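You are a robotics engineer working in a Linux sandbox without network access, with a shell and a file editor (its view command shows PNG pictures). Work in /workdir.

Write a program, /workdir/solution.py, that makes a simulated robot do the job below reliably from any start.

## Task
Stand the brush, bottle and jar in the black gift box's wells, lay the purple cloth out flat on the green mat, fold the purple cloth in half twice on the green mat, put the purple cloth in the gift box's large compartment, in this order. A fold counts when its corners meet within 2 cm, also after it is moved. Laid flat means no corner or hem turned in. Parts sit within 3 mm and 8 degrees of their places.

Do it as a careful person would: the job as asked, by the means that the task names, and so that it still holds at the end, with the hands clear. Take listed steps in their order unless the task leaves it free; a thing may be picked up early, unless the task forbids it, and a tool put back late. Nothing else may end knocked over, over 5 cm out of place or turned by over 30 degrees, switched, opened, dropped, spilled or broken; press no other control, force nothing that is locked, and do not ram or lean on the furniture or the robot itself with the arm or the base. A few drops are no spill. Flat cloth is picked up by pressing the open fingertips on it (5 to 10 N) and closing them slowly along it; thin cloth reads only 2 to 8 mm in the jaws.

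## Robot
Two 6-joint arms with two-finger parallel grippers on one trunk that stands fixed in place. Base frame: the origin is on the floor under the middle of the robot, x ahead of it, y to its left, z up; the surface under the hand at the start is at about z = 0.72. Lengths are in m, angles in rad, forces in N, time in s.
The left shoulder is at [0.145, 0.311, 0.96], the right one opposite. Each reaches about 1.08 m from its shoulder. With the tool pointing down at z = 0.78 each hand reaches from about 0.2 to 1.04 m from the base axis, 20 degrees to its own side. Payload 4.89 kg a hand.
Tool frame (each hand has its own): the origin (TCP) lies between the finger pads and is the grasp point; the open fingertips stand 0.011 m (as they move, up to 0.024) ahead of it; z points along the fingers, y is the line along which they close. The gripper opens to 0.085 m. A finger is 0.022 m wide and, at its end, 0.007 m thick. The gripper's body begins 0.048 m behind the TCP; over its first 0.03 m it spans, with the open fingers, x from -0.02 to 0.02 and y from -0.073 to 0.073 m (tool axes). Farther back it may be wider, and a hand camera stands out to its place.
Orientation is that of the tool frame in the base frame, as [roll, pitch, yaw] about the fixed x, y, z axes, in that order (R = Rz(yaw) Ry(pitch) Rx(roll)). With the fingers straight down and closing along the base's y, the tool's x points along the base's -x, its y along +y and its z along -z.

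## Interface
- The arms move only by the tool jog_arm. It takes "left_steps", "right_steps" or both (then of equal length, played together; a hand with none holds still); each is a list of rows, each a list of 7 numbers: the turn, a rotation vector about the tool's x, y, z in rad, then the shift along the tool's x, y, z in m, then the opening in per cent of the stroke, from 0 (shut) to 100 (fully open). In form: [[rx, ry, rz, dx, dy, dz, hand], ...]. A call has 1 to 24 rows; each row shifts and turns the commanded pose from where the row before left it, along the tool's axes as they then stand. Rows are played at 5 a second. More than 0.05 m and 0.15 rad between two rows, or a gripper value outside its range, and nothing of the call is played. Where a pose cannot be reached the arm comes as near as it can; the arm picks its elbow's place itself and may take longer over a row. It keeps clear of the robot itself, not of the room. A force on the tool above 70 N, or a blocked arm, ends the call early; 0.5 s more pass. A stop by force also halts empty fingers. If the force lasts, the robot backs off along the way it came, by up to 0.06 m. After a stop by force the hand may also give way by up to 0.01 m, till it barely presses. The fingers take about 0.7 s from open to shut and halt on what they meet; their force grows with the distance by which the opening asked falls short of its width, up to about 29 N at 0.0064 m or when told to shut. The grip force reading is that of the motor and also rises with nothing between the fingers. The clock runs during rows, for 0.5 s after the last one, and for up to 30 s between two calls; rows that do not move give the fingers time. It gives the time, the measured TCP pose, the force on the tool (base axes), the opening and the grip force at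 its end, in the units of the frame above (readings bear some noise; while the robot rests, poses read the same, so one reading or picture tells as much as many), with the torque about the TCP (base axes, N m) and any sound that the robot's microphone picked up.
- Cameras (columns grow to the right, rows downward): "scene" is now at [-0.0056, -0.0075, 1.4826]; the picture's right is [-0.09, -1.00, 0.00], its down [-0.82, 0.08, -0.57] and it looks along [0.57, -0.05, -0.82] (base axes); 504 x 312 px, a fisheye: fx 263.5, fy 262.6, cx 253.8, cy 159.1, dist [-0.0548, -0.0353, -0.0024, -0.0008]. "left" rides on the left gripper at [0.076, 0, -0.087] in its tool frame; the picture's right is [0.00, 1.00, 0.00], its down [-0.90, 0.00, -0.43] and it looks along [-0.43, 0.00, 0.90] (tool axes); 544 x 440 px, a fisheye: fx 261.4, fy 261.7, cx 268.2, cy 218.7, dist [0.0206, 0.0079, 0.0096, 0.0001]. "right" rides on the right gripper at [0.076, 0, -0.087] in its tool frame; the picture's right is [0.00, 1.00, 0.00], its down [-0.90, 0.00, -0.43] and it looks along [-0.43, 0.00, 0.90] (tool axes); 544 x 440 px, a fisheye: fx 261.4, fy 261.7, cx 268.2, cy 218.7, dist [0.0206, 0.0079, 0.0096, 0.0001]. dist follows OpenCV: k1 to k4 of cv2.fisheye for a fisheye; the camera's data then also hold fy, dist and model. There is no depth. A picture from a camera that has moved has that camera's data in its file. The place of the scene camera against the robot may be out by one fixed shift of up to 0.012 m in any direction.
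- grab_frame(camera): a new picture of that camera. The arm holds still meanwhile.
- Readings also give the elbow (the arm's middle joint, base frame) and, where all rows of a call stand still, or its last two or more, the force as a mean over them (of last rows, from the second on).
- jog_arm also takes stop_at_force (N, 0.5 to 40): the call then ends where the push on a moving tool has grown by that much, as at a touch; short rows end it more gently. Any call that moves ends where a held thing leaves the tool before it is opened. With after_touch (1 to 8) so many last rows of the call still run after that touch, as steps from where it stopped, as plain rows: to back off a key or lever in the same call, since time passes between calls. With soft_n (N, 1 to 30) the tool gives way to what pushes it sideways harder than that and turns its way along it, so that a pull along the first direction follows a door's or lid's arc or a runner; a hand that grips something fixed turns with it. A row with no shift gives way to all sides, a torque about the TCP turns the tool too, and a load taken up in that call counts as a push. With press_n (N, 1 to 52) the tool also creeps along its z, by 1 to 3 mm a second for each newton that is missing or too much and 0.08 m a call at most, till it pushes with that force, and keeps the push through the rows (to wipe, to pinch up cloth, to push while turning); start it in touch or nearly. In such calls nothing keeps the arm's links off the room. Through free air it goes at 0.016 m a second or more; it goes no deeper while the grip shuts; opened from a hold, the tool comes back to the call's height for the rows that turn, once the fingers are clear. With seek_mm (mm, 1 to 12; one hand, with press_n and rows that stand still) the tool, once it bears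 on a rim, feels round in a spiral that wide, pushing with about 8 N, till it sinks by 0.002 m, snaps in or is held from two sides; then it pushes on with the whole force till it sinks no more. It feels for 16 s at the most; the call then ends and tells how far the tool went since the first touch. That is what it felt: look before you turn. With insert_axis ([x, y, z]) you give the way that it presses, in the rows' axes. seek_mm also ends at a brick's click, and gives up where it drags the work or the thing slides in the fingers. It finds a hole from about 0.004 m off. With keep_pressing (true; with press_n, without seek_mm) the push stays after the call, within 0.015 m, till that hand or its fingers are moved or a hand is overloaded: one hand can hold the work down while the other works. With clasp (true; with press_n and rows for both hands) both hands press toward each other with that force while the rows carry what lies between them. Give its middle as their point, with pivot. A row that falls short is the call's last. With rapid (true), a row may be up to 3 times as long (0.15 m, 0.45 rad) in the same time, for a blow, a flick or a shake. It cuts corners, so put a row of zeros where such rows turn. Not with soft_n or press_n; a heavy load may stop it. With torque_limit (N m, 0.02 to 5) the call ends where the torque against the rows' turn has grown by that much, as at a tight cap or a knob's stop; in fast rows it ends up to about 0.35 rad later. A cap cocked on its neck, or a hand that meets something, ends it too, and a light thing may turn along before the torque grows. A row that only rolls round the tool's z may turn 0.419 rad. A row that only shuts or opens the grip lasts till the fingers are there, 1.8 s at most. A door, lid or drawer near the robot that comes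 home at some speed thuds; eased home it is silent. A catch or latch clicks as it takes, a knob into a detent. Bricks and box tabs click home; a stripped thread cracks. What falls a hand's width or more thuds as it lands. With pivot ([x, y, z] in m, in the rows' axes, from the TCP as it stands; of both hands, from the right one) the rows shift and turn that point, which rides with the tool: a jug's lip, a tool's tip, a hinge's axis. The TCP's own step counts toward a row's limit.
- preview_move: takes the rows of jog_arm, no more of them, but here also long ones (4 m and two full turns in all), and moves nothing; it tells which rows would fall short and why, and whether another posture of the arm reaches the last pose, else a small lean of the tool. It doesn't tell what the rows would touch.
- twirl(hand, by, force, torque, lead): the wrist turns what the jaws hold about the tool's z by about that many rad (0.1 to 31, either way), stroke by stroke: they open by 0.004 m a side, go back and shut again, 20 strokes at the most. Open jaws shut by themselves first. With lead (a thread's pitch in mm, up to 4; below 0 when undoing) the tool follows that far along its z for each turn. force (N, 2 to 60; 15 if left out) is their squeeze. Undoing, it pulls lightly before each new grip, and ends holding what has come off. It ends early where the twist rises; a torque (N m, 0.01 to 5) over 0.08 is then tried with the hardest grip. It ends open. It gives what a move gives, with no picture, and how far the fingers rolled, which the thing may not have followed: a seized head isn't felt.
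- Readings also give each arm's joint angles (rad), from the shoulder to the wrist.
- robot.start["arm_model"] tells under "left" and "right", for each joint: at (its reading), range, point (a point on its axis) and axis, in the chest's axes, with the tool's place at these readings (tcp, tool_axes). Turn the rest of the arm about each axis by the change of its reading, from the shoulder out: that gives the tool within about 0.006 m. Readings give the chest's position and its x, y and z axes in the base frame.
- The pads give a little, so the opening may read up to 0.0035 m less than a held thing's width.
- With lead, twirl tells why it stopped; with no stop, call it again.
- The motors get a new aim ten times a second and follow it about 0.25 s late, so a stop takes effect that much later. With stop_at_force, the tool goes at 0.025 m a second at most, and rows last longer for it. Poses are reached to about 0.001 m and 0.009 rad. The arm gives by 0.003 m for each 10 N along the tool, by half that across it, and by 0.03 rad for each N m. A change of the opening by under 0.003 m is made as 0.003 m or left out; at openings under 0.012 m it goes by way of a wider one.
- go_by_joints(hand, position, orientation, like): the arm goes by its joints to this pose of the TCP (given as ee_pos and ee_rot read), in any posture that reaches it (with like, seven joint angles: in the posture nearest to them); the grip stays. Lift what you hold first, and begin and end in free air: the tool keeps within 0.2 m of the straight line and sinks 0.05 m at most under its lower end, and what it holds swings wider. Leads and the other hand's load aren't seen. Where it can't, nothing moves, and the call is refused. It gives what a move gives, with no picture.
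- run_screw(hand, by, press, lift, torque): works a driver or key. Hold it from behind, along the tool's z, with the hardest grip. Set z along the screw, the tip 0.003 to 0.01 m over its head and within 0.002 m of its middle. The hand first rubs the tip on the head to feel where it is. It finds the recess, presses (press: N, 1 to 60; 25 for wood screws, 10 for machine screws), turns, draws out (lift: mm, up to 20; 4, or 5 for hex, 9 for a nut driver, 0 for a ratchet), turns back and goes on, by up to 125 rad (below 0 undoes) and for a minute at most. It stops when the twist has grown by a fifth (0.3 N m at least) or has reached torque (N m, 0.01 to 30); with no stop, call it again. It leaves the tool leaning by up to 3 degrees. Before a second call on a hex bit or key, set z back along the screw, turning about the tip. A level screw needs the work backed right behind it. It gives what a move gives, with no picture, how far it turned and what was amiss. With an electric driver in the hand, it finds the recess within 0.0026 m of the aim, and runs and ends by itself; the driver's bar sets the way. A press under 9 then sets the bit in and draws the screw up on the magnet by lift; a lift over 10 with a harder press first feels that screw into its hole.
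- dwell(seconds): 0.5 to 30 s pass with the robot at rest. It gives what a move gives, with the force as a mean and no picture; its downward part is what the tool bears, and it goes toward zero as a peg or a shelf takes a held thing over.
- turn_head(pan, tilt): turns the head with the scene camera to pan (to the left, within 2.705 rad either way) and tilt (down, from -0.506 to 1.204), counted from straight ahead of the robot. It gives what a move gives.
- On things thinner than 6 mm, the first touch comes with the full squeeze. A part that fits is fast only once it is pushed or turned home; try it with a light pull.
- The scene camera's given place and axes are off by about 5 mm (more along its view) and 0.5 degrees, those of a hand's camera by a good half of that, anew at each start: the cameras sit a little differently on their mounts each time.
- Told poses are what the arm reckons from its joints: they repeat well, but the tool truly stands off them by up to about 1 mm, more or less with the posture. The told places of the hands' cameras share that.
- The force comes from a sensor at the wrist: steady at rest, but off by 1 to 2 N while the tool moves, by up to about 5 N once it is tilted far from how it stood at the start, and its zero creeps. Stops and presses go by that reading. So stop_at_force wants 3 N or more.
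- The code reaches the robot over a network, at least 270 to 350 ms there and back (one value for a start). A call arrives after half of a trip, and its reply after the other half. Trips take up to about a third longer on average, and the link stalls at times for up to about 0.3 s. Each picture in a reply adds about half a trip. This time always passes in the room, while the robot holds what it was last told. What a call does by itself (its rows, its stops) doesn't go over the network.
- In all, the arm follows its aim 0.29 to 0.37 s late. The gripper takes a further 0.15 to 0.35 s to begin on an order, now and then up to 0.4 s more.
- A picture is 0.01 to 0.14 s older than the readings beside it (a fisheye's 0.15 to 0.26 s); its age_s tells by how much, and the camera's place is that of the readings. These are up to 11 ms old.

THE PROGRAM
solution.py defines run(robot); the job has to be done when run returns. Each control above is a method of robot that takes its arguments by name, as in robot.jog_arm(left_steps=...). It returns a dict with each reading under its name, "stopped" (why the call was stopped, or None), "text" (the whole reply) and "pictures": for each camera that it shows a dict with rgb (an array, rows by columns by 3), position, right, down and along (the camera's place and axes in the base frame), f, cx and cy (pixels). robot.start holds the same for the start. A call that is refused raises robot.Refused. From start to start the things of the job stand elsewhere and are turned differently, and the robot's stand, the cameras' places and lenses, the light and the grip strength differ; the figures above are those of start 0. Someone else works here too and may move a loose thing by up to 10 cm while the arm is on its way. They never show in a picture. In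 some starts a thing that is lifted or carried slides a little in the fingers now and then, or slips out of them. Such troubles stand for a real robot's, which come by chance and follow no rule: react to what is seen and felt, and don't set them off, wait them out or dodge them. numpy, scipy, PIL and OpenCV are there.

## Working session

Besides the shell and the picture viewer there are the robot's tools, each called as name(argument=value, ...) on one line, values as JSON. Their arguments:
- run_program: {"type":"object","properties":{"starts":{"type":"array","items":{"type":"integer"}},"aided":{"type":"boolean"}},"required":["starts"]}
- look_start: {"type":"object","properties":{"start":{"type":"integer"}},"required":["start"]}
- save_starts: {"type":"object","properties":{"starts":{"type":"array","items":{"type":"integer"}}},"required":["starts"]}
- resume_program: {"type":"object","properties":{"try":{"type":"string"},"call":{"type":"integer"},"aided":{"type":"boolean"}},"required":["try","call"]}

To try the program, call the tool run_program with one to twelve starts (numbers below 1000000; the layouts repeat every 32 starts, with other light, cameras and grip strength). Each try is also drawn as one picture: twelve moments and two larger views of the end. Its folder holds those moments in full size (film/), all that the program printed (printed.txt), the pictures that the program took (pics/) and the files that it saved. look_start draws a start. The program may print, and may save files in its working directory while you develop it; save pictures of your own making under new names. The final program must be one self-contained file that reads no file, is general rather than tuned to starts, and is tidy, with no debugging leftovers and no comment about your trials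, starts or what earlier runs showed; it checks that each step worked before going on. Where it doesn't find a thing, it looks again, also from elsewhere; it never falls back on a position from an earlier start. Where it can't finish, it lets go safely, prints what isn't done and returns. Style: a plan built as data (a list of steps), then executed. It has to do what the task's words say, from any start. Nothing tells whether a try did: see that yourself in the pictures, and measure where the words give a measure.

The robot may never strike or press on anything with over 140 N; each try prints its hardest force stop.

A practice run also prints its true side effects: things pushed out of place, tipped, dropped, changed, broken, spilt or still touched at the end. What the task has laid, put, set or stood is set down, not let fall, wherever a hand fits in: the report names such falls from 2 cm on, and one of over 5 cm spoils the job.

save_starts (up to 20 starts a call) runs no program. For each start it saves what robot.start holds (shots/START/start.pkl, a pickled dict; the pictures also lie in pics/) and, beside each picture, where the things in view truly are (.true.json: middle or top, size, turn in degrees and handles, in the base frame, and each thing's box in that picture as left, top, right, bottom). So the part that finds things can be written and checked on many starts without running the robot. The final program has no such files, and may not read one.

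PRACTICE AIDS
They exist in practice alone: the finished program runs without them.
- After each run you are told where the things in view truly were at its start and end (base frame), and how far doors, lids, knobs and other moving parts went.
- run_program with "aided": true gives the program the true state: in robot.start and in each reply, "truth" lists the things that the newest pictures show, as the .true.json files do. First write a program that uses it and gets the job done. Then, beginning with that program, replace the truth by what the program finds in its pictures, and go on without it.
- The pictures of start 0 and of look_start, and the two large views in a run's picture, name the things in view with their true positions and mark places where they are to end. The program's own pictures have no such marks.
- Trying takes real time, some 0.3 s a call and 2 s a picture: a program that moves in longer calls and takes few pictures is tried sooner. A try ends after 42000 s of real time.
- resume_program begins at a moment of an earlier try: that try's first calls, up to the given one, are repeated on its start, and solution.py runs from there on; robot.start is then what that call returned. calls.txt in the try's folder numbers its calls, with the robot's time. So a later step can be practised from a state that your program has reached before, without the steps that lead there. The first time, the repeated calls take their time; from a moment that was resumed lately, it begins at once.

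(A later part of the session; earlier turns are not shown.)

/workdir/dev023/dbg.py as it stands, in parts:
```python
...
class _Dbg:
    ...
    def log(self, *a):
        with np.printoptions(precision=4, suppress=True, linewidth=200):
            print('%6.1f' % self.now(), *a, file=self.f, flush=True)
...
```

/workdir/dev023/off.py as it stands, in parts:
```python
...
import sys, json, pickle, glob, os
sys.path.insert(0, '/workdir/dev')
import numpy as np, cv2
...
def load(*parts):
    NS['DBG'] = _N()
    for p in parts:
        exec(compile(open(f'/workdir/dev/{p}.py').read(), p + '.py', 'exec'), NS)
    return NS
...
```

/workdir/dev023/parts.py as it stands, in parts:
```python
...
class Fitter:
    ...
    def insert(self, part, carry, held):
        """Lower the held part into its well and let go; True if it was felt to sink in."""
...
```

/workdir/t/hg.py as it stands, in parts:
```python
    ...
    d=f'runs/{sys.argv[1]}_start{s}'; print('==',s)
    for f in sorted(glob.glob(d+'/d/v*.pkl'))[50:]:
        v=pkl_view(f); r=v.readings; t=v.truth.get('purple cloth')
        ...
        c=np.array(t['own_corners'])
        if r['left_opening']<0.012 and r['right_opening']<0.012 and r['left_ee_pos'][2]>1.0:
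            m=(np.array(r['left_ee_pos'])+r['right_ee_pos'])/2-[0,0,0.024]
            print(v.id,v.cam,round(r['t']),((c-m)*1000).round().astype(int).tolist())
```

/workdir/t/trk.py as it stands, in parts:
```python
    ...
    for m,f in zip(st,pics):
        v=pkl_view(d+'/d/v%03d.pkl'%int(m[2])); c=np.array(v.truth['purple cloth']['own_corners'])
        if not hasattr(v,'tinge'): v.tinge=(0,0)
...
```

```bash
cd /workdir; cat dev/parts.py
```

```text
# ---------------------------------------------------------------- standing the parts in their wells

# `held` is the hand's frame in the part's own; `pick` and `put` are the hand's poses at either end.
Carry = namedtuple("Carry", "cost hand held pick put opening")


class Fitter:
    """Stands the parts in the box's wells."""

    def __init__(self, room):
        self.room, self.arms = room, room.arms
        self.whims = {}          # extra costs that vary the choice of grip from one attempt to the next
        self.doubted = None      # where a part was thought to be when it last seemed to have been moved
        self.carried = None

    def seat(self, part):
        return self.room.box * Frame(at_height(part.well, WELL_FLOOR), np.eye(3))

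    def strain(self, hand, q, width, play, obstacles):
        """How awkward it is to come down to q with the fingers `play` wider than `width`; infinite where that cannot be done."""
        arms = self.arms
        if arms.stretch(hand, q) > -0.002 or arms.cramp(hand, q) > -0.002 or arms.twist(hand, q) > arms.ROLL - 0.15:
            return np.inf
        free = min(clearance(shifted(q, z=z), width + play, obstacles) for z in (0.0, 0.015, 0.035))
        if free < -0.001 or any(clearance(q, width + gap, obstacles) < -0.001 for gap in np.arange(-0.005, play, 0.008)):
            return np.inf
        return 60 * max(0.008 - free, 0) + 0.04 * arms.twist(hand, q) + 12 * self.room.crowding(hand, q)

    def grasps(self, part, frame, pitch):
        """The ways to grip the part with the fingers pitched so, each as (cost, hand's pose, its frame in the part's)."""
        lying = frame.tilt() > 0.8
        aim = frame(UP * (min(0.028, part.height / 2) if lying else part.hold))
        if lying:
            depth, yaws = 0.005, bearing(frame.axes[:, 2]) + np.array([0, np.pi])
        else:
            depth = (part.hold - part.lowest - 0.011 * np.sin(abs(pitch))) / np.cos(pitch)
            yaws = np.arange(24) * np.pi / 12 if part.round else bearing(frame.axes[:, 1]) + np.array([0, np.pi])
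        for yaw in yaws:
            slope = 0.0 if part.round else np.arcsin(-frame.axes[:2, 2] @ heading(yaw))
            upright = frame if part.round else Frame(frame.place, turned(UP * yaw) @ turned([0, -slope, 0]) @ turned(UP * np.pi / 2))
            square = frame_of(pose(aim, aim[2], yaw, heading(yaw) * (pitch + slope)))
            back = Frame(UP * (depth - fingertip(part.width)), np.eye(3))
            for roll in (0.0,) if part.round else (0.0, -0.12, 0.12, -0.24, 0.24):
                rolled = Frame(aim, turned(at_height(heading(yaw), 0) * roll) @ square.axes)
                yield 3 * abs(roll), pose_of(rolled * back), upright.inverse() * square * back

    def best_carry(self, part, goals, pitches):
        """The least awkward way to take the part to one of the goals (frames), or None."""
        frame, obstacles, best = self.room.parts[part.name], self.room.obstacles(part), None
        for hand, pitch in itertools.product(HANDS, pitches):
            picks = []
            for cost, q, held in self.grasps(part, frame, pitch):
                q = self.arms.unwound(hand, q)
                cost += 1.5 * abs(pitch) + self.whims[hand] @ heading(q[3])
                picks += [(cost + extra + self.strain(hand, q, part.width, play, obstacles), q, held, part.width + play)
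                          for extra, play in ((0.0, 0.02), (0.15, 0.008))]
            picks = sorted((each for each in picks if np.isfinite(each[0])), key=lambda each: each[0])
            for (cost, pick, held, opening), goal in itertools.product(picks[:1 if part.round and frame.tilt() < 0.8 else 4], goals):
                put = self.arms.unwound(hand, pose_of(goal * held))
                total = cost + self.strain(hand, put, part.width, 0.008, obstacles)
                if total < (np.inf if best is None else best.cost):
                    best = Carry(total, hand, held, pick, put, opening)
        return best

    def free_spot(self, part):
        """A place on the mat, clear of the things, that both hands come near."""
        room = self.room
        spots = [room.spot(*offset) for offset in itertools.product(np.linspace(-0.15, 0.15, 7), repeat=2)]
        obstacles = room.obstacles(part)[:, :2]
        return min(spots, key=lambda xy: max(length(xy - self.arms.shoulder[hand][:2]) for hand in HANDS)
                   + 5 * max(0.0, 0.13 - np.linalg.norm(obstacles - xy, axis=1).min()))

    def plan(self, part):
        """The next carry, and whether it ends in the well; else it ends on the mat, upright where it can."""
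        frame, spot = self.room.parts[part.name], self.free_spot(part)
        spins = [Frame((0, 0, 0), turned(UP * yaw)) for yaw in np.arange(24) * np.pi / 12]
        standing = [Frame(at_height(spot, TABLE), spin.axes) for spin in spins]
        gentle, near_spot = (0.0, -0.08, 0.08, -0.16, 0.16, -0.25, 0.25, -0.35, 0.35, -0.45), length(frame.place[:2] - spot) < 0.1
        if frame.tilt() < 0.8:
            carry = self.best_carry(part, [self.seat(part) * spin for spin in spins[::1 if part.round else 12]], gentle)
            home = carry is not None and (carry.cost < 1.6 or near_spot)
            carry = carry if home else self.best_carry(part, standing, gentle)
        else:
            axes = turned(UP * (bearing(-self.room.to_box) - bearing(frame.axes[:, 2]))) @ frame.axes
            lying = Frame(at_height(spot, TABLE + part.width / 2) - axes[:, 2] * part.height / 2, axes)
            home, carry = False, near_spot and self.best_carry(part, standing, (-1.0, -1.1)) or self.best_carry(part, [lying], gentle)
        if carry is None:
            self.draw_clear(part)
            raise Trouble(f"there was no room to grip the {part.name}")
        return carry, home

    def draw_clear(self, part):
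        """Press the fingertips on a part, and draw it a little way from what hems it in."""
        room, arms, frame = self.room, self.arms, self.room.parts[part.name]
        points, obstacles = frame(np.vstack([piece.points for piece in part.pieces])), room.obstacles(part)
        middle, body = frame(UP * part.height / 2)[:2], np.vstack([np.linspace(a, b, 8) for a, b in zip(points, points[::-1])])[:, :2]

        def freedom(way):
            gaps = [np.linalg.norm(obstacles[:, None, :2] - body - share * way, axis=2).min() for share in (0.3, 0.6, 1.0)]
            return np.mean(gaps) + 0.1 * way @ unit(room.mat - middle)
        way, hand = max(ring(0.03, 16), key=freedom), room.handiest(middle)
        q = arms.unwound(hand, pose(middle, points[:, 2].max() + fingertip(0.012), bearing(leftward(way))), np.pi)
        q = arms.within_reach(hand, q)
        q = shifted(q, -q[4:] * fingertip(0.012))
        DBG.log("draw clear", way, q)  # dbg
        room.bring({hand: shifted(q, z=0.06)}, 0.012)
        arms.go(hand, shifted(q, z=0.012), rest=1)
        arms.go(hand, shifted(q, z=-0.012), step=0.004, stop_at_force=3)
        arms.go(hand, shifted(arms.pose(hand), way), step=0.004, press_n=4)
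        arms.go(hand, shifted(arms.pose(hand), z=0.05))
        room.parts[part.name] = Frame(frame.place + at_height(way, 0), frame.axes)

    def still_there(self, part, hand):
        """Whether one more picture shows the part where it was measured, or it was measured there twice."""
        known = self.room.parts[part.name]
        view = self.arms.look(hand)
        if not view.shows(known(UP * part.height)) or self.doubted is not None and length(self.doubted - known.place) < 0.003:
            return True
        frame, overlap = part_closely(part, [view], known, (1.5,))
        moved = view.cast(frame(UP * part.hold), TABLE) - view.cast(known(UP * part.hold), TABLE)
        DBG.log("still there", round(overlap, 2), moved * 1000)  # dbg
        self.doubted = None if overlap > 0.4 and length(moved) < 0.004 else known.place
        return self.doubted is None

    def pick(self, part, carry):
        """Grip the part; returns the hand's frame in the part's own."""
        arms, hand = self.arms, carry.hand
        self.room.bring({hand: shifted(carry.pick, z=0.075)}, STROKE)
        if not self.still_there(part, hand):
            raise Trouble(f"the {part.name} has been moved")
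        arms.go(hand, shifted(carry.pick, z=0.045), grip=carry.opening, rest=1)
        if not arms.go(hand, carry.pick, step=0.006, stop_at_force=4):
            arms.go(hand, carry.pick, rest=1)
        DBG.log("down", (arms.place(hand) - carry.pick[:3]) * 1000, arms.readings[hand + "_force"])  # dbg
        if arms.place(hand)[2] - carry.pick[2] > 0.004:
            raise Trouble(f"the fingers met something on the way to the {part.name}")
        error = frame_of(carry.pick).inverse() * arms.frame(hand)
        arms.play({hand: [(arms.pose(hand), opening) for opening in (part.width + 0.004, part.width - 0.003, 0.0, 0.0)]})
        DBG.log("gripped", arms.opening(hand), arms.squeeze(hand), error.place * 1000)  # dbg
        self.carried = (part, carry)
        if not self.holds(part, hand):
            raise Trouble(f"the fingers missed the {part.name}")
        return carry.held * Frame(error.place * (1, 0, 1), error.axes)

    def holds(self, part, hand):
        return part.width - 0.006 < self.arms.opening(hand) < part.width + 0.003 and self.arms.squeeze(hand) > 3

    def carry_over(self, part, carry):
        """Lift the part just over what lies on its way, and bring it above its goal."""
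        arms, hand = self.arms, carry.hand
        obstacles = self.room.obstacles(part)
        way = np.linspace(arms.place(hand)[:2], carry.put[:2], 12)
        near = np.linalg.norm(obstacles[:, None, :2] - way, axis=2).min(1) < 0.09
        z = obstacles[near, 2].max(initial=TABLE + 0.01) + 0.016 + length(carry.held.place)
        arms.go(hand, shifted(arms.pose(hand), z=0.015), step=0.008)
        arms.go(hand, arms.raised(hand, z), shifted(carry.put, z=max(z - carry.put[2], 0.02)), step=0.03, rest=2)
        if not self.holds(part, hand):
            raise Slip(f"the {part.name} slipped from the fingers")

    def lower(self, hand, put):
        """Lower the held part to `put`; True unless it comes to bear well above that."""
        arms = self.arms
        arms.go(hand, shifted(put, z=0.018), step=0.012, rest=1)
        arms.go(hand, shifted(put, z=0.016), rest=1)
        arms.go(hand, shifted(put, z=-0.006), step=0.002, stop_at_force=4)
        DBG.log("lowered", (arms.place(hand) - put[:3]) * 1000, arms.readings[hand + "_force"])  # dbg
        return arms.place(hand)[2] - put[2] < 0.0035

    def let_go(self, part, hand):
        arms, self.carried = self.arms, None
        arms.set_grips({hand: max(part.width, arms.opening(hand)) + 0.008}, 4)
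        arms.go(hand, shifted(arms.pose(hand), z=0.05), step=0.015)

    def put_down(self):
        """Set a part that is still held back where it was taken, and open the fingers."""
        if self.carried:
            part, carry = self.carried
            with contextlib.suppress(Trouble):
                if self.holds(part, carry.hand):
                    self.carry_over(part, carry._replace(put=carry.pick))
            with contextlib.suppress(Trouble):
                if self.arms.squeeze(carry.hand) > 3:
                    self.arms.go(carry.hand, shifted(self.arms.pose(carry.hand), z=-0.2), step=0.005, stop_at_force=4)
            self.let_go(part, carry.hand)

    def insert(self, part, carry, held):
        """Lower the held part into its well and let go; True if it was felt to sink in."""
        room, arms, hand = self.room, self.arms, carry.hand
        spin = self.seat(part).inverse() * frame_of(carry.put) * carry.held.inverse()
        box, share = box_closely([arms.look(hand)], room.box, room.filled)
        DBG.log("box check", share, (box.place - room.box.place) * 1000)  # dbg
        if share < 0.5 or length(box(at_height(part.well, 0)) - room.box(at_height(part.well, 0))) > 0.0025:
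            room.find_box(hand)
        put = arms.unwound(hand, pose_of(self.seat(part) * spin * held))
        if length(arms.place(hand)[:2] - put[:2]) > 0.01:
            room.bring({hand: shifted(put, z=0.03)})
        sunk = self.lower(hand, put)
        if not sunk:
            DBG.inhand("stuck", self, part, hand, held)  # dbg
            arms.play({hand: [(arms.pose(hand), 0.0)] * 3}, press_n=8, seek_mm=4, insert_axis=list(-arms.frame(hand).axes[2]))
            DBG.log("seek", (arms.place(hand) - put[:3]) * 1000, arms.readings["text"][:80], arms.readings["text"][-300:])  # dbg
            sunk = arms.place(hand)[2] - put[2] < 0.0035
        left_at = (arms.frame(hand) * held.inverse()).place
        room.parts[part.name] = Frame(at_height(left_at[:2], self.seat(part).place[2]), (self.seat(part) * spin).axes)
        self.let_go(part, hand)
        return sunk

    def look_at(self, hand, frame):
        return self.room.views_of(hand, frame.place[:2], self.room.LOW + 0.005, (-1.57, 1.57))

    def seen_sunk(self, part, views, expected):
        """Whether the part is seen where it is expected, sunk in a well."""
        frame, overlap = part_closely(part, views, expected, sunk=INSERT_TOP - WELL_FLOOR)
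        off = expected.inverse() * frame
        skew = 0.0 if part.round else abs(wrap(bearing(off.axes[:, 0]), np.pi))
        DBG.log("seated?", part.name, round(overlap, 2), off.place * 1000, round(np.degrees(skew), 1)); DBG.seat(part)  # dbg
        return overlap > 0.4 and length(off.place[:2]) < 0.004 and off.place[2] < 0.0035 and skew < 0.1

    def sits(self, part, hand):
        """Whether the part is seen in its well, with the box measured afresh."""
        room = self.room
        room.filled.add(part.well)
        room.find_box(hand)
        if self.seen_sunk(part, self.look_at(hand, self.seat(part)), self.seat(part)):
            room.parts[part.name] = self.seat(part)
        else:
            room.filled.discard(part.well)
        return part.well in room.filled

    def stand(self, part, attempt):
        """Take the part to its well, by way of the mat if it lies on its side or is hard to get at."""
        room = self.room
        self.whims = {hand: room.dice.normal(size=2) * 0.1 * min(attempt, 3) for hand in HANDS}
        room.filled.discard(part.well)
        for _ in range(5):
            if part.name not in room.parts:
                room.find_part(part)
            looker = room.handiest(room.parts[part.name].place[:2])
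            if not room.measure_part(part, looker):
                room.find_part(part)
                continue
            carry, home = self.plan(part)
            DBG.log("carry", part.name, home, round(carry.cost, 2), carry.hand, carry.pick, carry.put, carry.opening)  # dbg
            if home:
                if carry.hand != looker and not room.measure_part(part, carry.hand):
                    continue
                room.find_box(carry.hand)
                carry, home = self.plan(part)
            held = self.pick(part, carry)
            self.carry_over(part, carry)
            if home:
                sunk, left_at = self.insert(part, carry, held), room.parts[part.name]
                if sunk and self.seen_sunk(part, self.look_at(carry.hand, left_at), left_at) or self.sits(part, carry.hand):
                    room.filled.add(part.well)
                    return
                raise Trouble(f"the {part.name} does not sit in its well")
            self.lower(carry.hand, carry.put)
            self.let_go(part, carry.hand)
            room.parts[part.name] = frame_of(carry.put) * carry.held.inverse()
        raise Trouble(f"the {part.name} could not be brought to its well")

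    def review(self, attempt):
        """Look at each part in its well once more, and stand it there again if it has come out."""
        room = self.room
        hand = room.handiest(self.seat(PARTS[0]).place[:2])
        views = room.find_box(hand)
        for part in PARTS:
            if not self.seen_sunk(part, views, self.seat(part)) and not self.sits(part, hand):
                self.stand(part, attempt)
```

```bash
cd /workdir; grep -h -B6 -A1 "held up" runs/02[23]_start*/log.txt | cut -c1-420; cat t/sub.py; head -30 t/ed23.py | cut -c1-160
```

```text
left_ee_rot: [-3.14, 0.48, -3.135]
left_force: [-0.3, -1.2, -1.0]
left_moment: [0.08, -0.05, 0.05]
left_opening: 0.0853
left_grasp_force: 0.1
left_joint
 858.5 TROUBLE an arm was held up on its way
 865.6 STEP fold the purple cloth in half 1 real 3970
--
left_ee_rot: [3.142, 0.52, 2.391]
left_force: [-1.2, -0.3, -2.3]
left_moment: [-0.09, -0.24, 0.06]
left_opening: 0.0853
left_grasp_force: 0.1
left_joint
 938.2 TROUBLE an arm was held up on its way
 951.1      best hem 2.16 idle 1 (-0.48, array([ 1., -0.]), np.float64(2.13))
def sub(path, old, new, count=1):
    s = open(path).read()
    assert s.count(old) >= 1, (path, old)
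    open(path, 'w').write(s.replace(old, new, count))
def between(path, first, last, new):
    """replace from the start of `first` up to (not including) `last`"""
    s = open(path).read(); i = s.index(first); j = len(s) if last is None else s.index(last, i + 1)
    open(path, 'w').write(s[:i] + new + s[j:])
import sys; sys.path.insert(0,'/workdir/t')
from sub import *
R,C,P,F,L='dev/room.py','dev/cloth.py','dev/pinch.py','dev/fold.py','dev/plan.py'
# mat
sub(R,'''        self.middle = self.HANDY - self.mat @ self.out
''','')
sub(R,'''    def spot(self, out, along):''','''    @property
    def middle(self):
        """How far out from the mat's middle both hands work best."""
        return self.HANDY - self.mat @ self.out

    def spot(self, out, along):''')
sub(R,'''from views of the mat."""
        arms = self.arms
''','''from views of the mat; then the mat."""
        arms, corrected = self.arms, []
''')
sub(R,'''            DBG.log("tinge", np.round(arms.tinge[hand], 2))  # dbg
''','''            DBG.log("tinge", np.round(arms.tinge[hand], 2))  # dbg
            corrected += [view.remounted(error) for view in views[:3]]
        corners = mat_corners(corrected)
        if corners is not None and length(corners.mean(0) - self.mat) < 0.03:
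            self.mat = corners.mean(0)
''')
# pincher
sub(P,'''    def tips_at(self''','''    def corner_heights(self, outline):
        """How high the corners of the open cloth stand, told by how far they shift between views from either side."""
        room, hand, reaches = self.room, self.room.handiest(outline.middle), []
        for side in (1, -1):
            room.bring({hand: pose(outline.middle + 0.032 * room.out + side * 0.14 * room.left, TABLE + 0.28, bearing(room.out))}, STROKE)
```

```bash
cd /workdir; grep -h -B3 "SHORT" runs/02[23]_start*/log.txt | cut -c1-600
```

```text
 428.4      span 0.189 0.257
 428.4      taut left opening 0.0043 [[10, -17, -5], [-11, -70, -146]]
 428.4      taut right opening 0.002 [[-13, -9, -14], [45, 166, -161]]
 439.5 SHORT {'left': (array([ 0.642,  0.184,  0.754, -0.91 ,  0.007,  0.   ]), array([ 0.642,  0.182,  0.748, -0.911,  0.   ,  0.   ])), 'right': (array([ 0.642, -0.05 ,  0.749,  0.222,  0.004,  0.002]), array([ 0.642, -0.05 ,  0.748,  0.221,  0.   ,  0.   ]))} t: 439.5
--
 458.1      span 0.183 0.216
 458.1      taut left opening 0.0027 [[39, -22, -85], [-28, 78, -88]]
 458.1      taut right opening 0.0035 [[6, -2, -7], [39, 194, -81]]
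 471.2 SHORT {'left': (array([ 0.694, -0.344,  0.759, -1.571,  0.251, -0.308]), array([ 0.695, -0.343,  0.759, -1.564,  0.256, -0.307])), 'right': (array([ 0.7  , -0.538,  0.754, -1.447,  0.004,  0.003]), array([ 0.7  , -0.539,  0.748, -1.451,  0.   ,  0.   ]))} t: 471.2
--
 849.6 flat v 91 open 1.0 top 8 sides [292 294 294 289] dg [416 411] [[93, -146, 2], [-199, -149, 4], [-204, 145, 1], [90, 143, 4]]
 849.6      seen 1.02 [295 289 286 291] gaps [3 4 1 4] [3 4 2 4] flaw 3.8
 849.6      take fold 0.046 (7, 0.026, 0.0045) 0.9
 858.5 SHORT {'left': (array([ 0.606, -0.248,  0.991,  0.006,  0.48 ,  0.002]), array([ 0.607, -0.367,  0.814,  0.007,  0.48 ,  0.003])), 'right': (array([ 0.866, -0.485,  0.859,  0.002, -0.002,  0.004]), array([ 0.867, -0.365,  0.811,  0.007,  0.   ,  0.   ]))} t: 858.5
--
 694.2      seen 0.42 [167 269 165 176] gaps [ 7  7 17  0] [16  7 17  5] flaw 133.2
 694.2      kite length 0.241
 708.2      press (7, 0.085, 0.0) [('left', [-5.9, 0.0, 11.0], [-0.05, -0.1, 0.19], 0.0071, 0.006)]
 709.9 SHORT {'left': (array([ 0.55 , -0.433,  0.755, -2.128, -0.276, -0.579]), array([ 0.549, -0.432,  0.762, -2.126, -0.272, -0.589]))} t: 709.9
--
 412.6      span 0.168 0.235
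 412.6      taut left opening 0.002 [[-25, 8, -16], [29, -176, -34]]
 412.6      taut right opening 0.0053 [[15, 18, -13], [29, 59, -33]]
 424.4 SHORT {'left': (array([ 0.694, -0.245,  0.75 , -0.184,  0.039, -0.042]), array([ 0.695, -0.246,  0.75 , -0.19 ,  0.041, -0.043])), 'right': (array([ 0.7  , -0.456,  0.756, -1.262,  0.009,  0.007]), array([ 0.698, -0.456,  0.748, -1.262,  0.   ,  0.   ]))} t: 424.4
--
 381.1      span 0.189 0.275
 381.1      taut left opening 0.0056 [[-30, -11, -11], [-13, -140, -111]]
 381.1      taut right opening 0.0024 [[9, -19, -22], [-11, 135, -112]]
 392.3 SHORT {'left': (array([ 0.645,  0.198,  0.753, -0.978,  0.008,  0.002]), array([ 0.642,  0.195,  0.748, -0.976,  0.   ,  0.   ])), 'right': (array([ 0.643, -0.055,  0.75 ,  0.714,  0.005, -0.003]), array([ 0.642, -0.055,  0.748,  0.719,  0.   ,  0.   ]))} t: 392.3
--
 927.5      best hem 2.07 idle 0 (-1.63, array([-1.,  0.]), np.float64(0.94))
 927.5 hem v 110 open 0.76 top 29 sides [272 197 187 246] dg [347 281] [[-124, -129, 4], [-395, -153, 1], [-427, 41, 6], [-245, 85, 1]]
 927.5      seen 0.78 [242 280 274 241] gaps [ 5  7 12 32] [ 5  7 12 62] flaw 71.5
 938.2 SHORT {'left': (array([ 0.372, -0.391,  0.86 , -0.751,  0.38 , -0.355]), array([ 0.374, -0.522,  0.814, -0.748,  0.381, -0.354])), 'right': (array([ 0.601, -0.603,  0.859,  0.925, -0.004,  0.001]), array([ 0.602, -0.515,  0.811,  0.925,  0.   ,  0.   ]))} t: 938.2
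--
 449.3      span 0.187 0.219
 449.3      taut left opening 0.0028 [[33, 23, 15], [18, -134, -32]]
 449.3      taut right opening 0.0048 [[23, 10, -20], [18, 85, -32]]
 461.0 SHORT {'left': (array([ 0.661, -0.133,  0.749, -1.776,  0.001, -0.   ]), array([ 0.662, -0.133,  0.748, -1.776,  0.   ,  0.   ])), 'right': (array([ 0.662, -0.326,  0.754, -1.163,  0.006, -0.001]), array([ 0.662, -0.327,  0.748, -1.165,  0.   ,  0.   ]))} t: 461.0
--
 391.0      span 0.144 0.188
 391.0      taut left opening 0.0061 [[0, -20, -7], [-7, -1, -98]]
 391.0      taut right opening 0.003 [[0, -9, -22], [44, 5, -38]]
 402.2 SHORT {'left': (array([ 0.644,  0.093,  0.755, -1.449,  0.009,  0.001]), array([ 0.642,  0.091,  0.748, -1.457,  0.   ,  0.   ])), 'right': (array([ 0.642, -0.07 ,  0.75 ,  0.3  ,  0.006,  0.005]), array([ 0.642, -0.071,  0.748,  0.294,  0.   ,  0.   ]))} t: 402.2
--
 664.1      span 0.153 0.168
 664.1      taut left opening 0.0023 [[-18, -6, -16], [-47, -177, -33]]
 664.1      taut right opening 0.0015 [[-47, -9, -33], [-18, 162, -16]]
 676.9 SHORT {'left': (array([ 0.644,  0.081,  0.754, -0.814,  0.007, -0.   ]), array([ 0.642,  0.081,  0.748, -0.817,  0.   ,  0.   ])), 'right': (array([ 0.643, -0.062,  0.752, -0.147,  0.002, -0.001]), array([ 0.642, -0.061,  0.748, -0.146,  0.   ,  0.   ]))} t: 676.9
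```

```bash
cd /workdir; cat > t/pk.py <<'E'
import sys,re,glob
out=[]
for run in sys.argv[1:]:
  for d in sorted(glob.glob(f'/workdir/runs/{run}_start*'),key=lambda r:int(r.split('start')[1])):
    L=open(d+'/log.txt').read().splitlines()
    for i,l in enumerate(L):
        if 'FOLDED2' in l: out.append((int(l.split()[2]),run,d.split('start')[1],L[i-1].split('seen')[1].split('flaw')[0],l.split(None,3)[3]))
for o in sorted(out):
    if o[0]<70: print(*o)
E
python t/pk.py 021 022 023
cat > /tmp/h.py <<'E'
import sys,re,glob; sys.path.insert(0,'/workdir/dev')
from off import *
N=load('core')
for d in sorted(glob.glob('/workdir/runs/023_start*')):
    for f in sorted(glob.glob(d+'/d/v*.pkl'))[40:]:
        p=pickle.load(open(f,'rb')); r=p['readings']; t=p['truth'].get('purple cloth')
        if t and r['left_opening']<0.0032 and r['right_opening']<0.0032 and 0.19<np.linalg.norm(np.subtract(r['left_ee_pos'],r['right_ee_pos']))<0.235 and r['left_ee_pos'][2]>1.0:
            print(d[-2:],round(r['left_ee_pos'][2]-.744,3),np.sort((r['left_ee_pos'][2]-0.024-np.array(t['own_corners'])[:,2])*1000).round())
E
python /tmp/h.py | awk 'NR%2==0' | head -24
```

```text
11 022 40  0.25 [154 150 142 134] gaps [ 4  6  6 12] [ 4  6  6 18]  [[4, 0, 6], [-4, -1, 3], [-6, 2, 1], [5, 0, 1]]
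12 021 84  0.26 [148 147 149 147] gaps [1 5 3 1] [1 5 3 1]  [[-2, -3, 1], [8, 1, 1], [-3, 3, 3], [-4, -2, 2]]
12 023 68  0.26 [148 149 148 144] gaps [1 1 4 2] [1 1 4 2]  [[-1, 2, 23], [-3, 2, 17], [-1, -1, 17], [6, -3, 15]]
13 021 84  0.26 [148 147 148 147] gaps [0 5 2 2] [0 5 2 2]  [[-1, -3, 1], [8, 1, 1], [-3, 3, 2], [-4, -2, 2]]
14 021 84  0.27 [151 153 149 144] gaps [ 2 10  6  1] [ 2 12  9  1]  [[-2, -1, 15], [0, -2, 13], [6, 7, 16], [-4, -4, 15]]
14 021 84  0.27 [152 152 149 144] gaps [ 2 10  4  1] [ 2 10  9  1]  [[-2, -1, 14], [0, -2, 13], [6, 7, 17], [-4, -4, 15]]
14 022 40  0.26 [149 154 145 138] gaps [ 3  5  4 11] [ 3  5  4 14]  [[2, 1, 17], [-2, 0, 15], [-1, 6, 13], [1, -8, 13]]
15 021 69  0.26 [144 146 147 147] gaps [2 1 3 3] [2 1 3 3]  [[-2, 1, 4], [-3, -1, 10], [-2, -3, 12], [7, 3, 1]]
15 022 44  0.27 [142 154 148 148] gaps [ 1  4  3 -1] [ 1  4  3 -1]  [[-6, 0, 19], [-6, -4, 17], [5, 5, 13], [7, -2, 20]]
16 021 76  0.27 [145 147 150 153] gaps [3 2 1 5] [3 2 1 5]  [[-3, 0, 18], [-6, 5, 17], [2, -1, 23], [7, -4, 13]]
16 021 76  0.27 [145 148 150 153] gaps [3 1 2 5] [3 1 2 5]  [[-3, -1, 18], [-6, 5, 17], [2, -1, 24], [7, -4, 13]]
16 022 37  0.27 [146 152 144 151] gaps [1 4 5 2] [1 4 5 2]  [[-2, 5, 13], [3, -9, 13], [1, 1, 18], [-3, 3, 15]]
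16 023 77  0.26 [150 148 145 144] gaps [1 1 4 1] [1 1 4 1]  [[-4, 4, 8], [-4, 4, 6], [6, -6, 1], [2, -2, 13]]
17 021 70  0.26 [141 148 152 142] gaps [0 2 6 2] [0 2 6 2]  [[9, 6, 1], [0, -1, 7], [-5, -2, 4], [-3, -4, 1]]
17 021 70  0.26 [141 148 152 142] gaps [0 2 7 2] [0 2 7 2]  [[9, 6, 1], [0, -1, 7], [-5, -2, 3], [-3, -4, 1]]
17 022 37  0.26 [147 147 147 146] gaps [0 5 2 2] [0 5 2 2]  [[-5, -2, 1], [12, 1, 1], [-1, -1, 6], [-5, 1, 2]]
18 021 69  0.26 [144 146 147 148] gaps [2 1 3 3] [2 1 3 3]  [[-3, 1, 3], [-1, -1, 15], [-2, -4, 15], [6, 4, 1]]
19 021 70  0.26 [146 147 142 148] gaps [0 3 1 3] [0 3 1 3]  [[0, 9, 15], [4, 2, 17], [-1, -2, 17], [-3, -9, 14]]
19 021 70  0.26 [146 147 143 148] gaps [-1  4  1  4] [-1  4  1  4]  [[0, 10, 15], [4, 1, 17], [-1, -2, 17], [-3, -9, 14]]
19 021 79  0.26 [156 150 147 141] gaps [7 5 6 0] [7 5 6 0]  [[-9, -1, 5], [-8, -3, 4], [10, 0, 1], [8, 5, 11]]
19 023 77  0.26 [148 150 146 142] gaps [ 2 -1  8  0] [ 2 -1 10  0]  [[-6, 5, 7], [-3, 2, 7], [7, -8, 1], [1, 1, 13]]
19 023 77  0.27 [147 153 147 145] gaps [1 0 4 2] [1 0 4 2]  [[-6, 4, 21], [-5, 2, 21], [8, -7, 13], [2, 1, 25]]
20 021 75  0.26 [139 149 150 145] gaps [2 0 8 2] [2 0 8 2]  [[-11, -2, 1], [-2, -4, 1], [8, 4, 1], [6, 2, 3]]
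20 021 75  0.26 [140 148 150 145] gaps [2 0 9 2] [2 0 9 2]  [[-12, -2, 1], [-2, -4, 1], [8, 4, 1], [6, 2, 3]]
20 021 79  0.25 [147 147 145 132] gaps [7 5 3 1] [7 5 3 1]  [[-8, -1, 16], [-3, 2, 15], [0, 0, 13], [11, -2, 21]]
20 021 79  0.25 [148 147 144 133] gaps [8 6 2 1] [8 6 2 1]  [[-7, -1, 16], [-4, 2, 16], [-1, 0, 13], [12, -2, 21]]
20 021 79  0.26 [156 149 146 141] gaps [ 7  5  5 -1] [ 7  5  5 -1]  [[-10, -1, 5], [-8, -3, 3], [10, -1, 1], [8, 5, 10]]
21 021 81  0.26 [145 150 149 145] gaps [1 2 5 3] [1 2 5 3]  [[-3, 2, 20], [-6, -4, 14], [-4, -2, 13], [13, 4, 13]]
21 021 81  0.26 [145 150 149 145] gaps [1 2 6 2] [1 2 6 2]  [[-3, 2, 20], [-6, -4, 14], [-4, -2, 13], [13, 4, 13]]
21 023 74  0.27 [143 149 152 147] gaps [1 1 3 0] [1 1 3 0]  [[2, -1, 34], [-4, -2, 15], [-1, 1, 14], [3, 2, 13]]
22 022 43  0.26 [146 149 147 144] gaps [4 2 0 5] [4 2 0 5]  [[-9, -1, 28], [6, -3, 24], [4, 9, 13], [-2, -4, 29]]
22 023 74  0.26 [142 150 146 146] gaps [2 1 5 2] [2 1 5 2]  [[3, 1, 21], [-5, -2, 2], [-4, -3, 1], [7, 4, 1]]
22 023 74  0.26 [142 150 147 146] gaps [1 1 6 1] [1 1 6 1]  [[2, 1, 22], [-5, -3, 2], [-4, -2, 1], [6, 5, 1]]
23 023 68  0.26 [145 149 146 152] gaps [1 3 2 8] [1 3 2 8]  [[-1, 1, 12], [-7, 2, 2], [-5, 2, 1], [14, -6, 5]]
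25 021 72  0.26 [147 153 148 142] gaps [ 1 13  3  2] [ 1 13  3  2]  [[9, 6, 1], [3, -5, 16], [-14, -5, 2], [1, 5, 2]]
26 021 72  0.26 [149 153 148 142] gaps [ 3 13  3  1] [ 3 13  3  1]  [[10, 6, 1], [3, -5, 15], [-14, -5, 1], [1, 5, 3]]
26 022 44  0.27 [158 145 147 145] gaps [4 6 2 2] [4 6 2 2]  [[-10, -2, 6], [-10, -7, 5], [7, 4, 1], [14, 5, 6]]
29 022 53  0.25 [141 147 148 140] gaps [6 1 2 2] [6 1 2 2]  [[-4, 1, 23], [13, -5, 1], [-3, 4, 1], [-5, 1, 3]]
31 021 76  0.26 [146 147 149 151] gaps [2 4 1 9] [2 4 1 9]  [[-7, 5, 4], [-9, 7, 4], [0, -3, 10], [17, -9, 1]]
31 021 76  0.26 [147 148 147 151] gaps [2 4 0 9] [2 4 0 9]  [[-7, 5, 5], [-9, 7, 5], [0, -2, 15], [16, -9, 1]]
32 021 72  0.25 [150 148 144 139] gaps [ 5 10  3  2] [ 5 10  3  2]  [[-1, -1, 13], [19, 5, 24], [-10, -3, 16], [-8, -1, 16]]
32 022 53  0.25 [144 130 147 159] gaps [6 2 3 7] [6 2 3 7]  [[7, 10, 39], [6, -9, 13], [-4, -8, 15], [-9, 8, 15]]
33 021 34  0.28 [145 164 152 148] gaps [ 1  2 15  2] [ 1  2 15  2]  [[-9, -5, 16], [-8, -15, 17], [10, 13, 17], [7, 6, 19]]
33 021 34  0.28 [145 165 153 148] gaps [ 1  3 15  2] [ 1  3 15  2]  [[-9, -5, 16], [-8, -15, 17], [10, 13, 17], [7, 6, 19]]
33 021 72  0.25 [150 148 144 140] gaps [ 4 11  3  2] [ 4 11  3  2]  [[-1, -1, 13], [20, 6, 25], [-10, -4, 16], [-8, -1, 16]]
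35 021 81  0.26 [145 141 150 148] gaps [4 1 6 2] [4 1 6 2]  [[-15, -3, 4], [-6, -3, 1], [2, 0, 1], [19, 5, 1]]
36 021 34  0.26 [150 148 153 144] gaps [ 8  3 16  2] [ 8  3 16  2]  [[-12, -8, 2], [-7, -11, 1], [16, 15, 4], [2, 3, 7]]
36 021 34  0.26 [150 148 154 144] gaps [ 7  4 16  2] [ 7  4 16  2]  [[-11, -8, 2], [-7, -11, 1], [17, 15, 4], [2, 3, 6]]
36 021 81  0.25 [145 140 151 147] gaps [4 1 6 2] [4 1 6 2]  [[-15, -3, 5], [-6, -2, 1], [1, -1, 1], [20, 6, 1]]
36 022 41  0.26 [145 146 157 139] gaps [3 1 6 3] [3 1 6 3]  [[4, -4, 6], [-11, 6, 3], [-11, -1, 4], [18, -1, 23]]
39 022 43  0.27 [148 166 148 139] gaps [ 2 19  3  2] [ 2 30  3  2]  [[-16, -7, 1], [13, 1, 14], [16, 16, 1], [-13, -10, 8]]
41 021 78  0.27 [147 149 158 142] gaps [ 4 -2 13  4] [ 4 -2 13  4]  [[1, -14, 10], [24, 9, 1], [-9, 0, 1], [-17, 5, 3]]
41 021 78  0.27 [147 150 158 142] gaps [ 4 -3 12  4] [ 4 -3 12  4]  [[0, -14, 8], [25, 9, 1], [-8, 0, 1], [-17, 5, 3]]
50 021 69  0.26 [161 142 155 139] gaps [12  8 10  4] [12  8 10  4]  [[-16, -6, 23], [-15, -5, 25], [27, 19, 28], [4, -7, 13]]
50 021 69  0.26 [162 142 154 139] gaps [11  8 10  5] [11  8 10  5]  [[-16, -6, 23], [-15, -5, 25], [27, 19, 28], [4, -7, 13]]
52 021 75  0.25 [156 149 133 143] gaps [ 5 10  8 11] [ 5 10  8 11]  [[-20, 1, 13], [-19, -11, 14], [21, -17, 17], [18, 27, 13]]
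53 021 75  0.25 [155 149 134 143] gaps [ 5 10  8 11] [ 5 10  8 11]  [[-21, 1, 13], [-19, -10, 14], [21, -17, 16], [19, 26, 13]]
56 022 38  0.27 [150 159 154 145] gaps [ 2  9 11  3] [ 2  9 11  3]  [[-15, 16, 1], [-14, 26, 2], [8, -25, 1], [21, -17, 1]]
60 022 38  0.28 [145 168 168 138] gaps [-1  2 20  1] [-1  2 26  1]  [[-12, 3, 14], [-12, 32, 15], [14, -21, 15], [11, -14, 13]]
65 0.381 [ 14.  16. 199. 253.]
66 0.381 [ 12.  21. 210. 243.]
66 0.383 [ 21.  65. 146. 229.]
67 0.381 [ 12.  32. 250. 254.]
67 0.329 [ 17.  18. 220. 235.]
68 0.38 [ 16.  18. 220. 243.]
71 0.331 [ 10.  19. 228. 229.]
71 0.33 [ 17.  17. 218. 238.]
71 0.33 [ 13.  17. 206. 230.]
77 0.33 [ 20.  25. 228. 255.]
77 0.331 [ 12.  13. 226. 240.]
80 0.382 [  5.  19. 213. 229.]
80 0.382 [ 17.  18. 203. 207.]
80 0.381 [ 15.  19. 205. 218.]
82 0.331 [ 14.  18. 223. 233.]
82 0.33 [ 16.  17. 216. 221.]
82 0.331 [  8.  16. 219. 234.]
82 0.33 [ 10.  18. 208. 219.]
86 0.38 [ 16.  22. 178. 260.]
86 0.33 [ 13.  14. 223. 268.]
86 0.381 [ 15.  21. 214. 233.]
89 0.38 [  2.   7. 210. 212.]
89 0.331 [ -3.   9. 196. 229.]
```

```bash
cd /workdir; ls; ls dev t; wc -l dev/*.py solution.py; cat dev/mk.sh
```

```text
__pycache__
dev
dev018
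dev019
dev020
dev021
dev022
dev023
pics
runs
shots
solution.py
start0
t
v
dev:
aid.py
arms.py
base.py
cloth.py
core.py
dbg.py
e1.py
e10.py
e11.py
e12.py
e13.py
e14.py
e15.py
e16.py
e17.py
e18.py
e2.py
e3.py
e4.py
e5.py
e6.py
e7.py
e8.py
e9.py
fold.py
grid.py
mk.sh
mont.py
off.py
old13_cloth.py
old13_fold.py
old13_pinch.py
old16
old_cloth.py
old_core.py
old_pinch.py
old_sheet.py
parts.py
pinch.py
plan.py
room.py
sheet.py
sol_013.py
things.py

t:
a1.py
apex.py
bd.py
bl.py
blunt.py
box3.py
bx.py
c1.py
c2.py
c3.py
c4.py
c5.py
col.py
corn.py
creep.py
crop.py
cu.py
cz.py
dc.py
ed23.py
err.pkl
fh.py
flat.py
fs.py
hem.py
hg.py
hm.py
inl.py
j.py
l19.py
lay.py
lay2.py
m2.py
mock.py
mt.py
nips.py
outl.pkl
p1.py
pk.py
plans.py
prof.py
pv.py
reach.py
seat.py
seat2.py
shear.py
short.py
sides.py
sub.py
top.py
tr.py
trans.py
trk.py
v1.py
v2.py
v3.py
v4.py
v5.py
w1.py
w2.py
w3.py
wb.py
wells.py
z.py
zoom.py
    12 dev/aid.py
   239 dev/arms.py
   141 dev/base.py
   289 dev/cloth.py
   201 dev/core.py
   106 dev/dbg.py
    30 dev/e1.py
    34 dev/e10.py
    43 dev/e11.py
    47 dev/e12.py
    16 dev/e13.py
    47 dev/e14.py
    61 dev/e15.py
    24 dev/e16.py
    33 dev/e17.py
    25 dev/e18.py
    23 dev/e2.py
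    51 dev/e3.py
   123 dev/e4.py
   118 dev/e5.py
   275 dev/e6.py
    37 dev/e7.py
    16 dev/e8.py
    23 dev/e9.py
   247 dev/fold.py
    19 dev/grid.py
    16 dev/mont.py
    33 dev/off.py
   207 dev/old13_cloth.py
    99 dev/old13_fold.py
   180 dev/old13_pinch.py
   308 dev/old_cloth.py
   257 dev/old_core.py
   154 dev/old_pinch.py
    78 dev/old_sheet.py
   270 dev/parts.py
   279 dev/pinch.py
    58 dev/plan.py
   232 dev/room.py
   125 dev/sheet.py
  1743 dev/sol_013.py
   285 dev/things.py
  2356 solution.py
  8960 total
#!/bin/sh
cd /workdir && cat dev/core.py dev/dbg.py dev/things.py dev/sheet.py dev/arms.py dev/room.py dev/parts.py dev/pinch.py dev/cloth.py dev/fold.py dev/plan.py dev/$1.py > solution.py && python -m pyflakes solution.py 2>/dev/null | head; python -c "import ast;ast.parse(open('/workdir/solution.py').read())"
```

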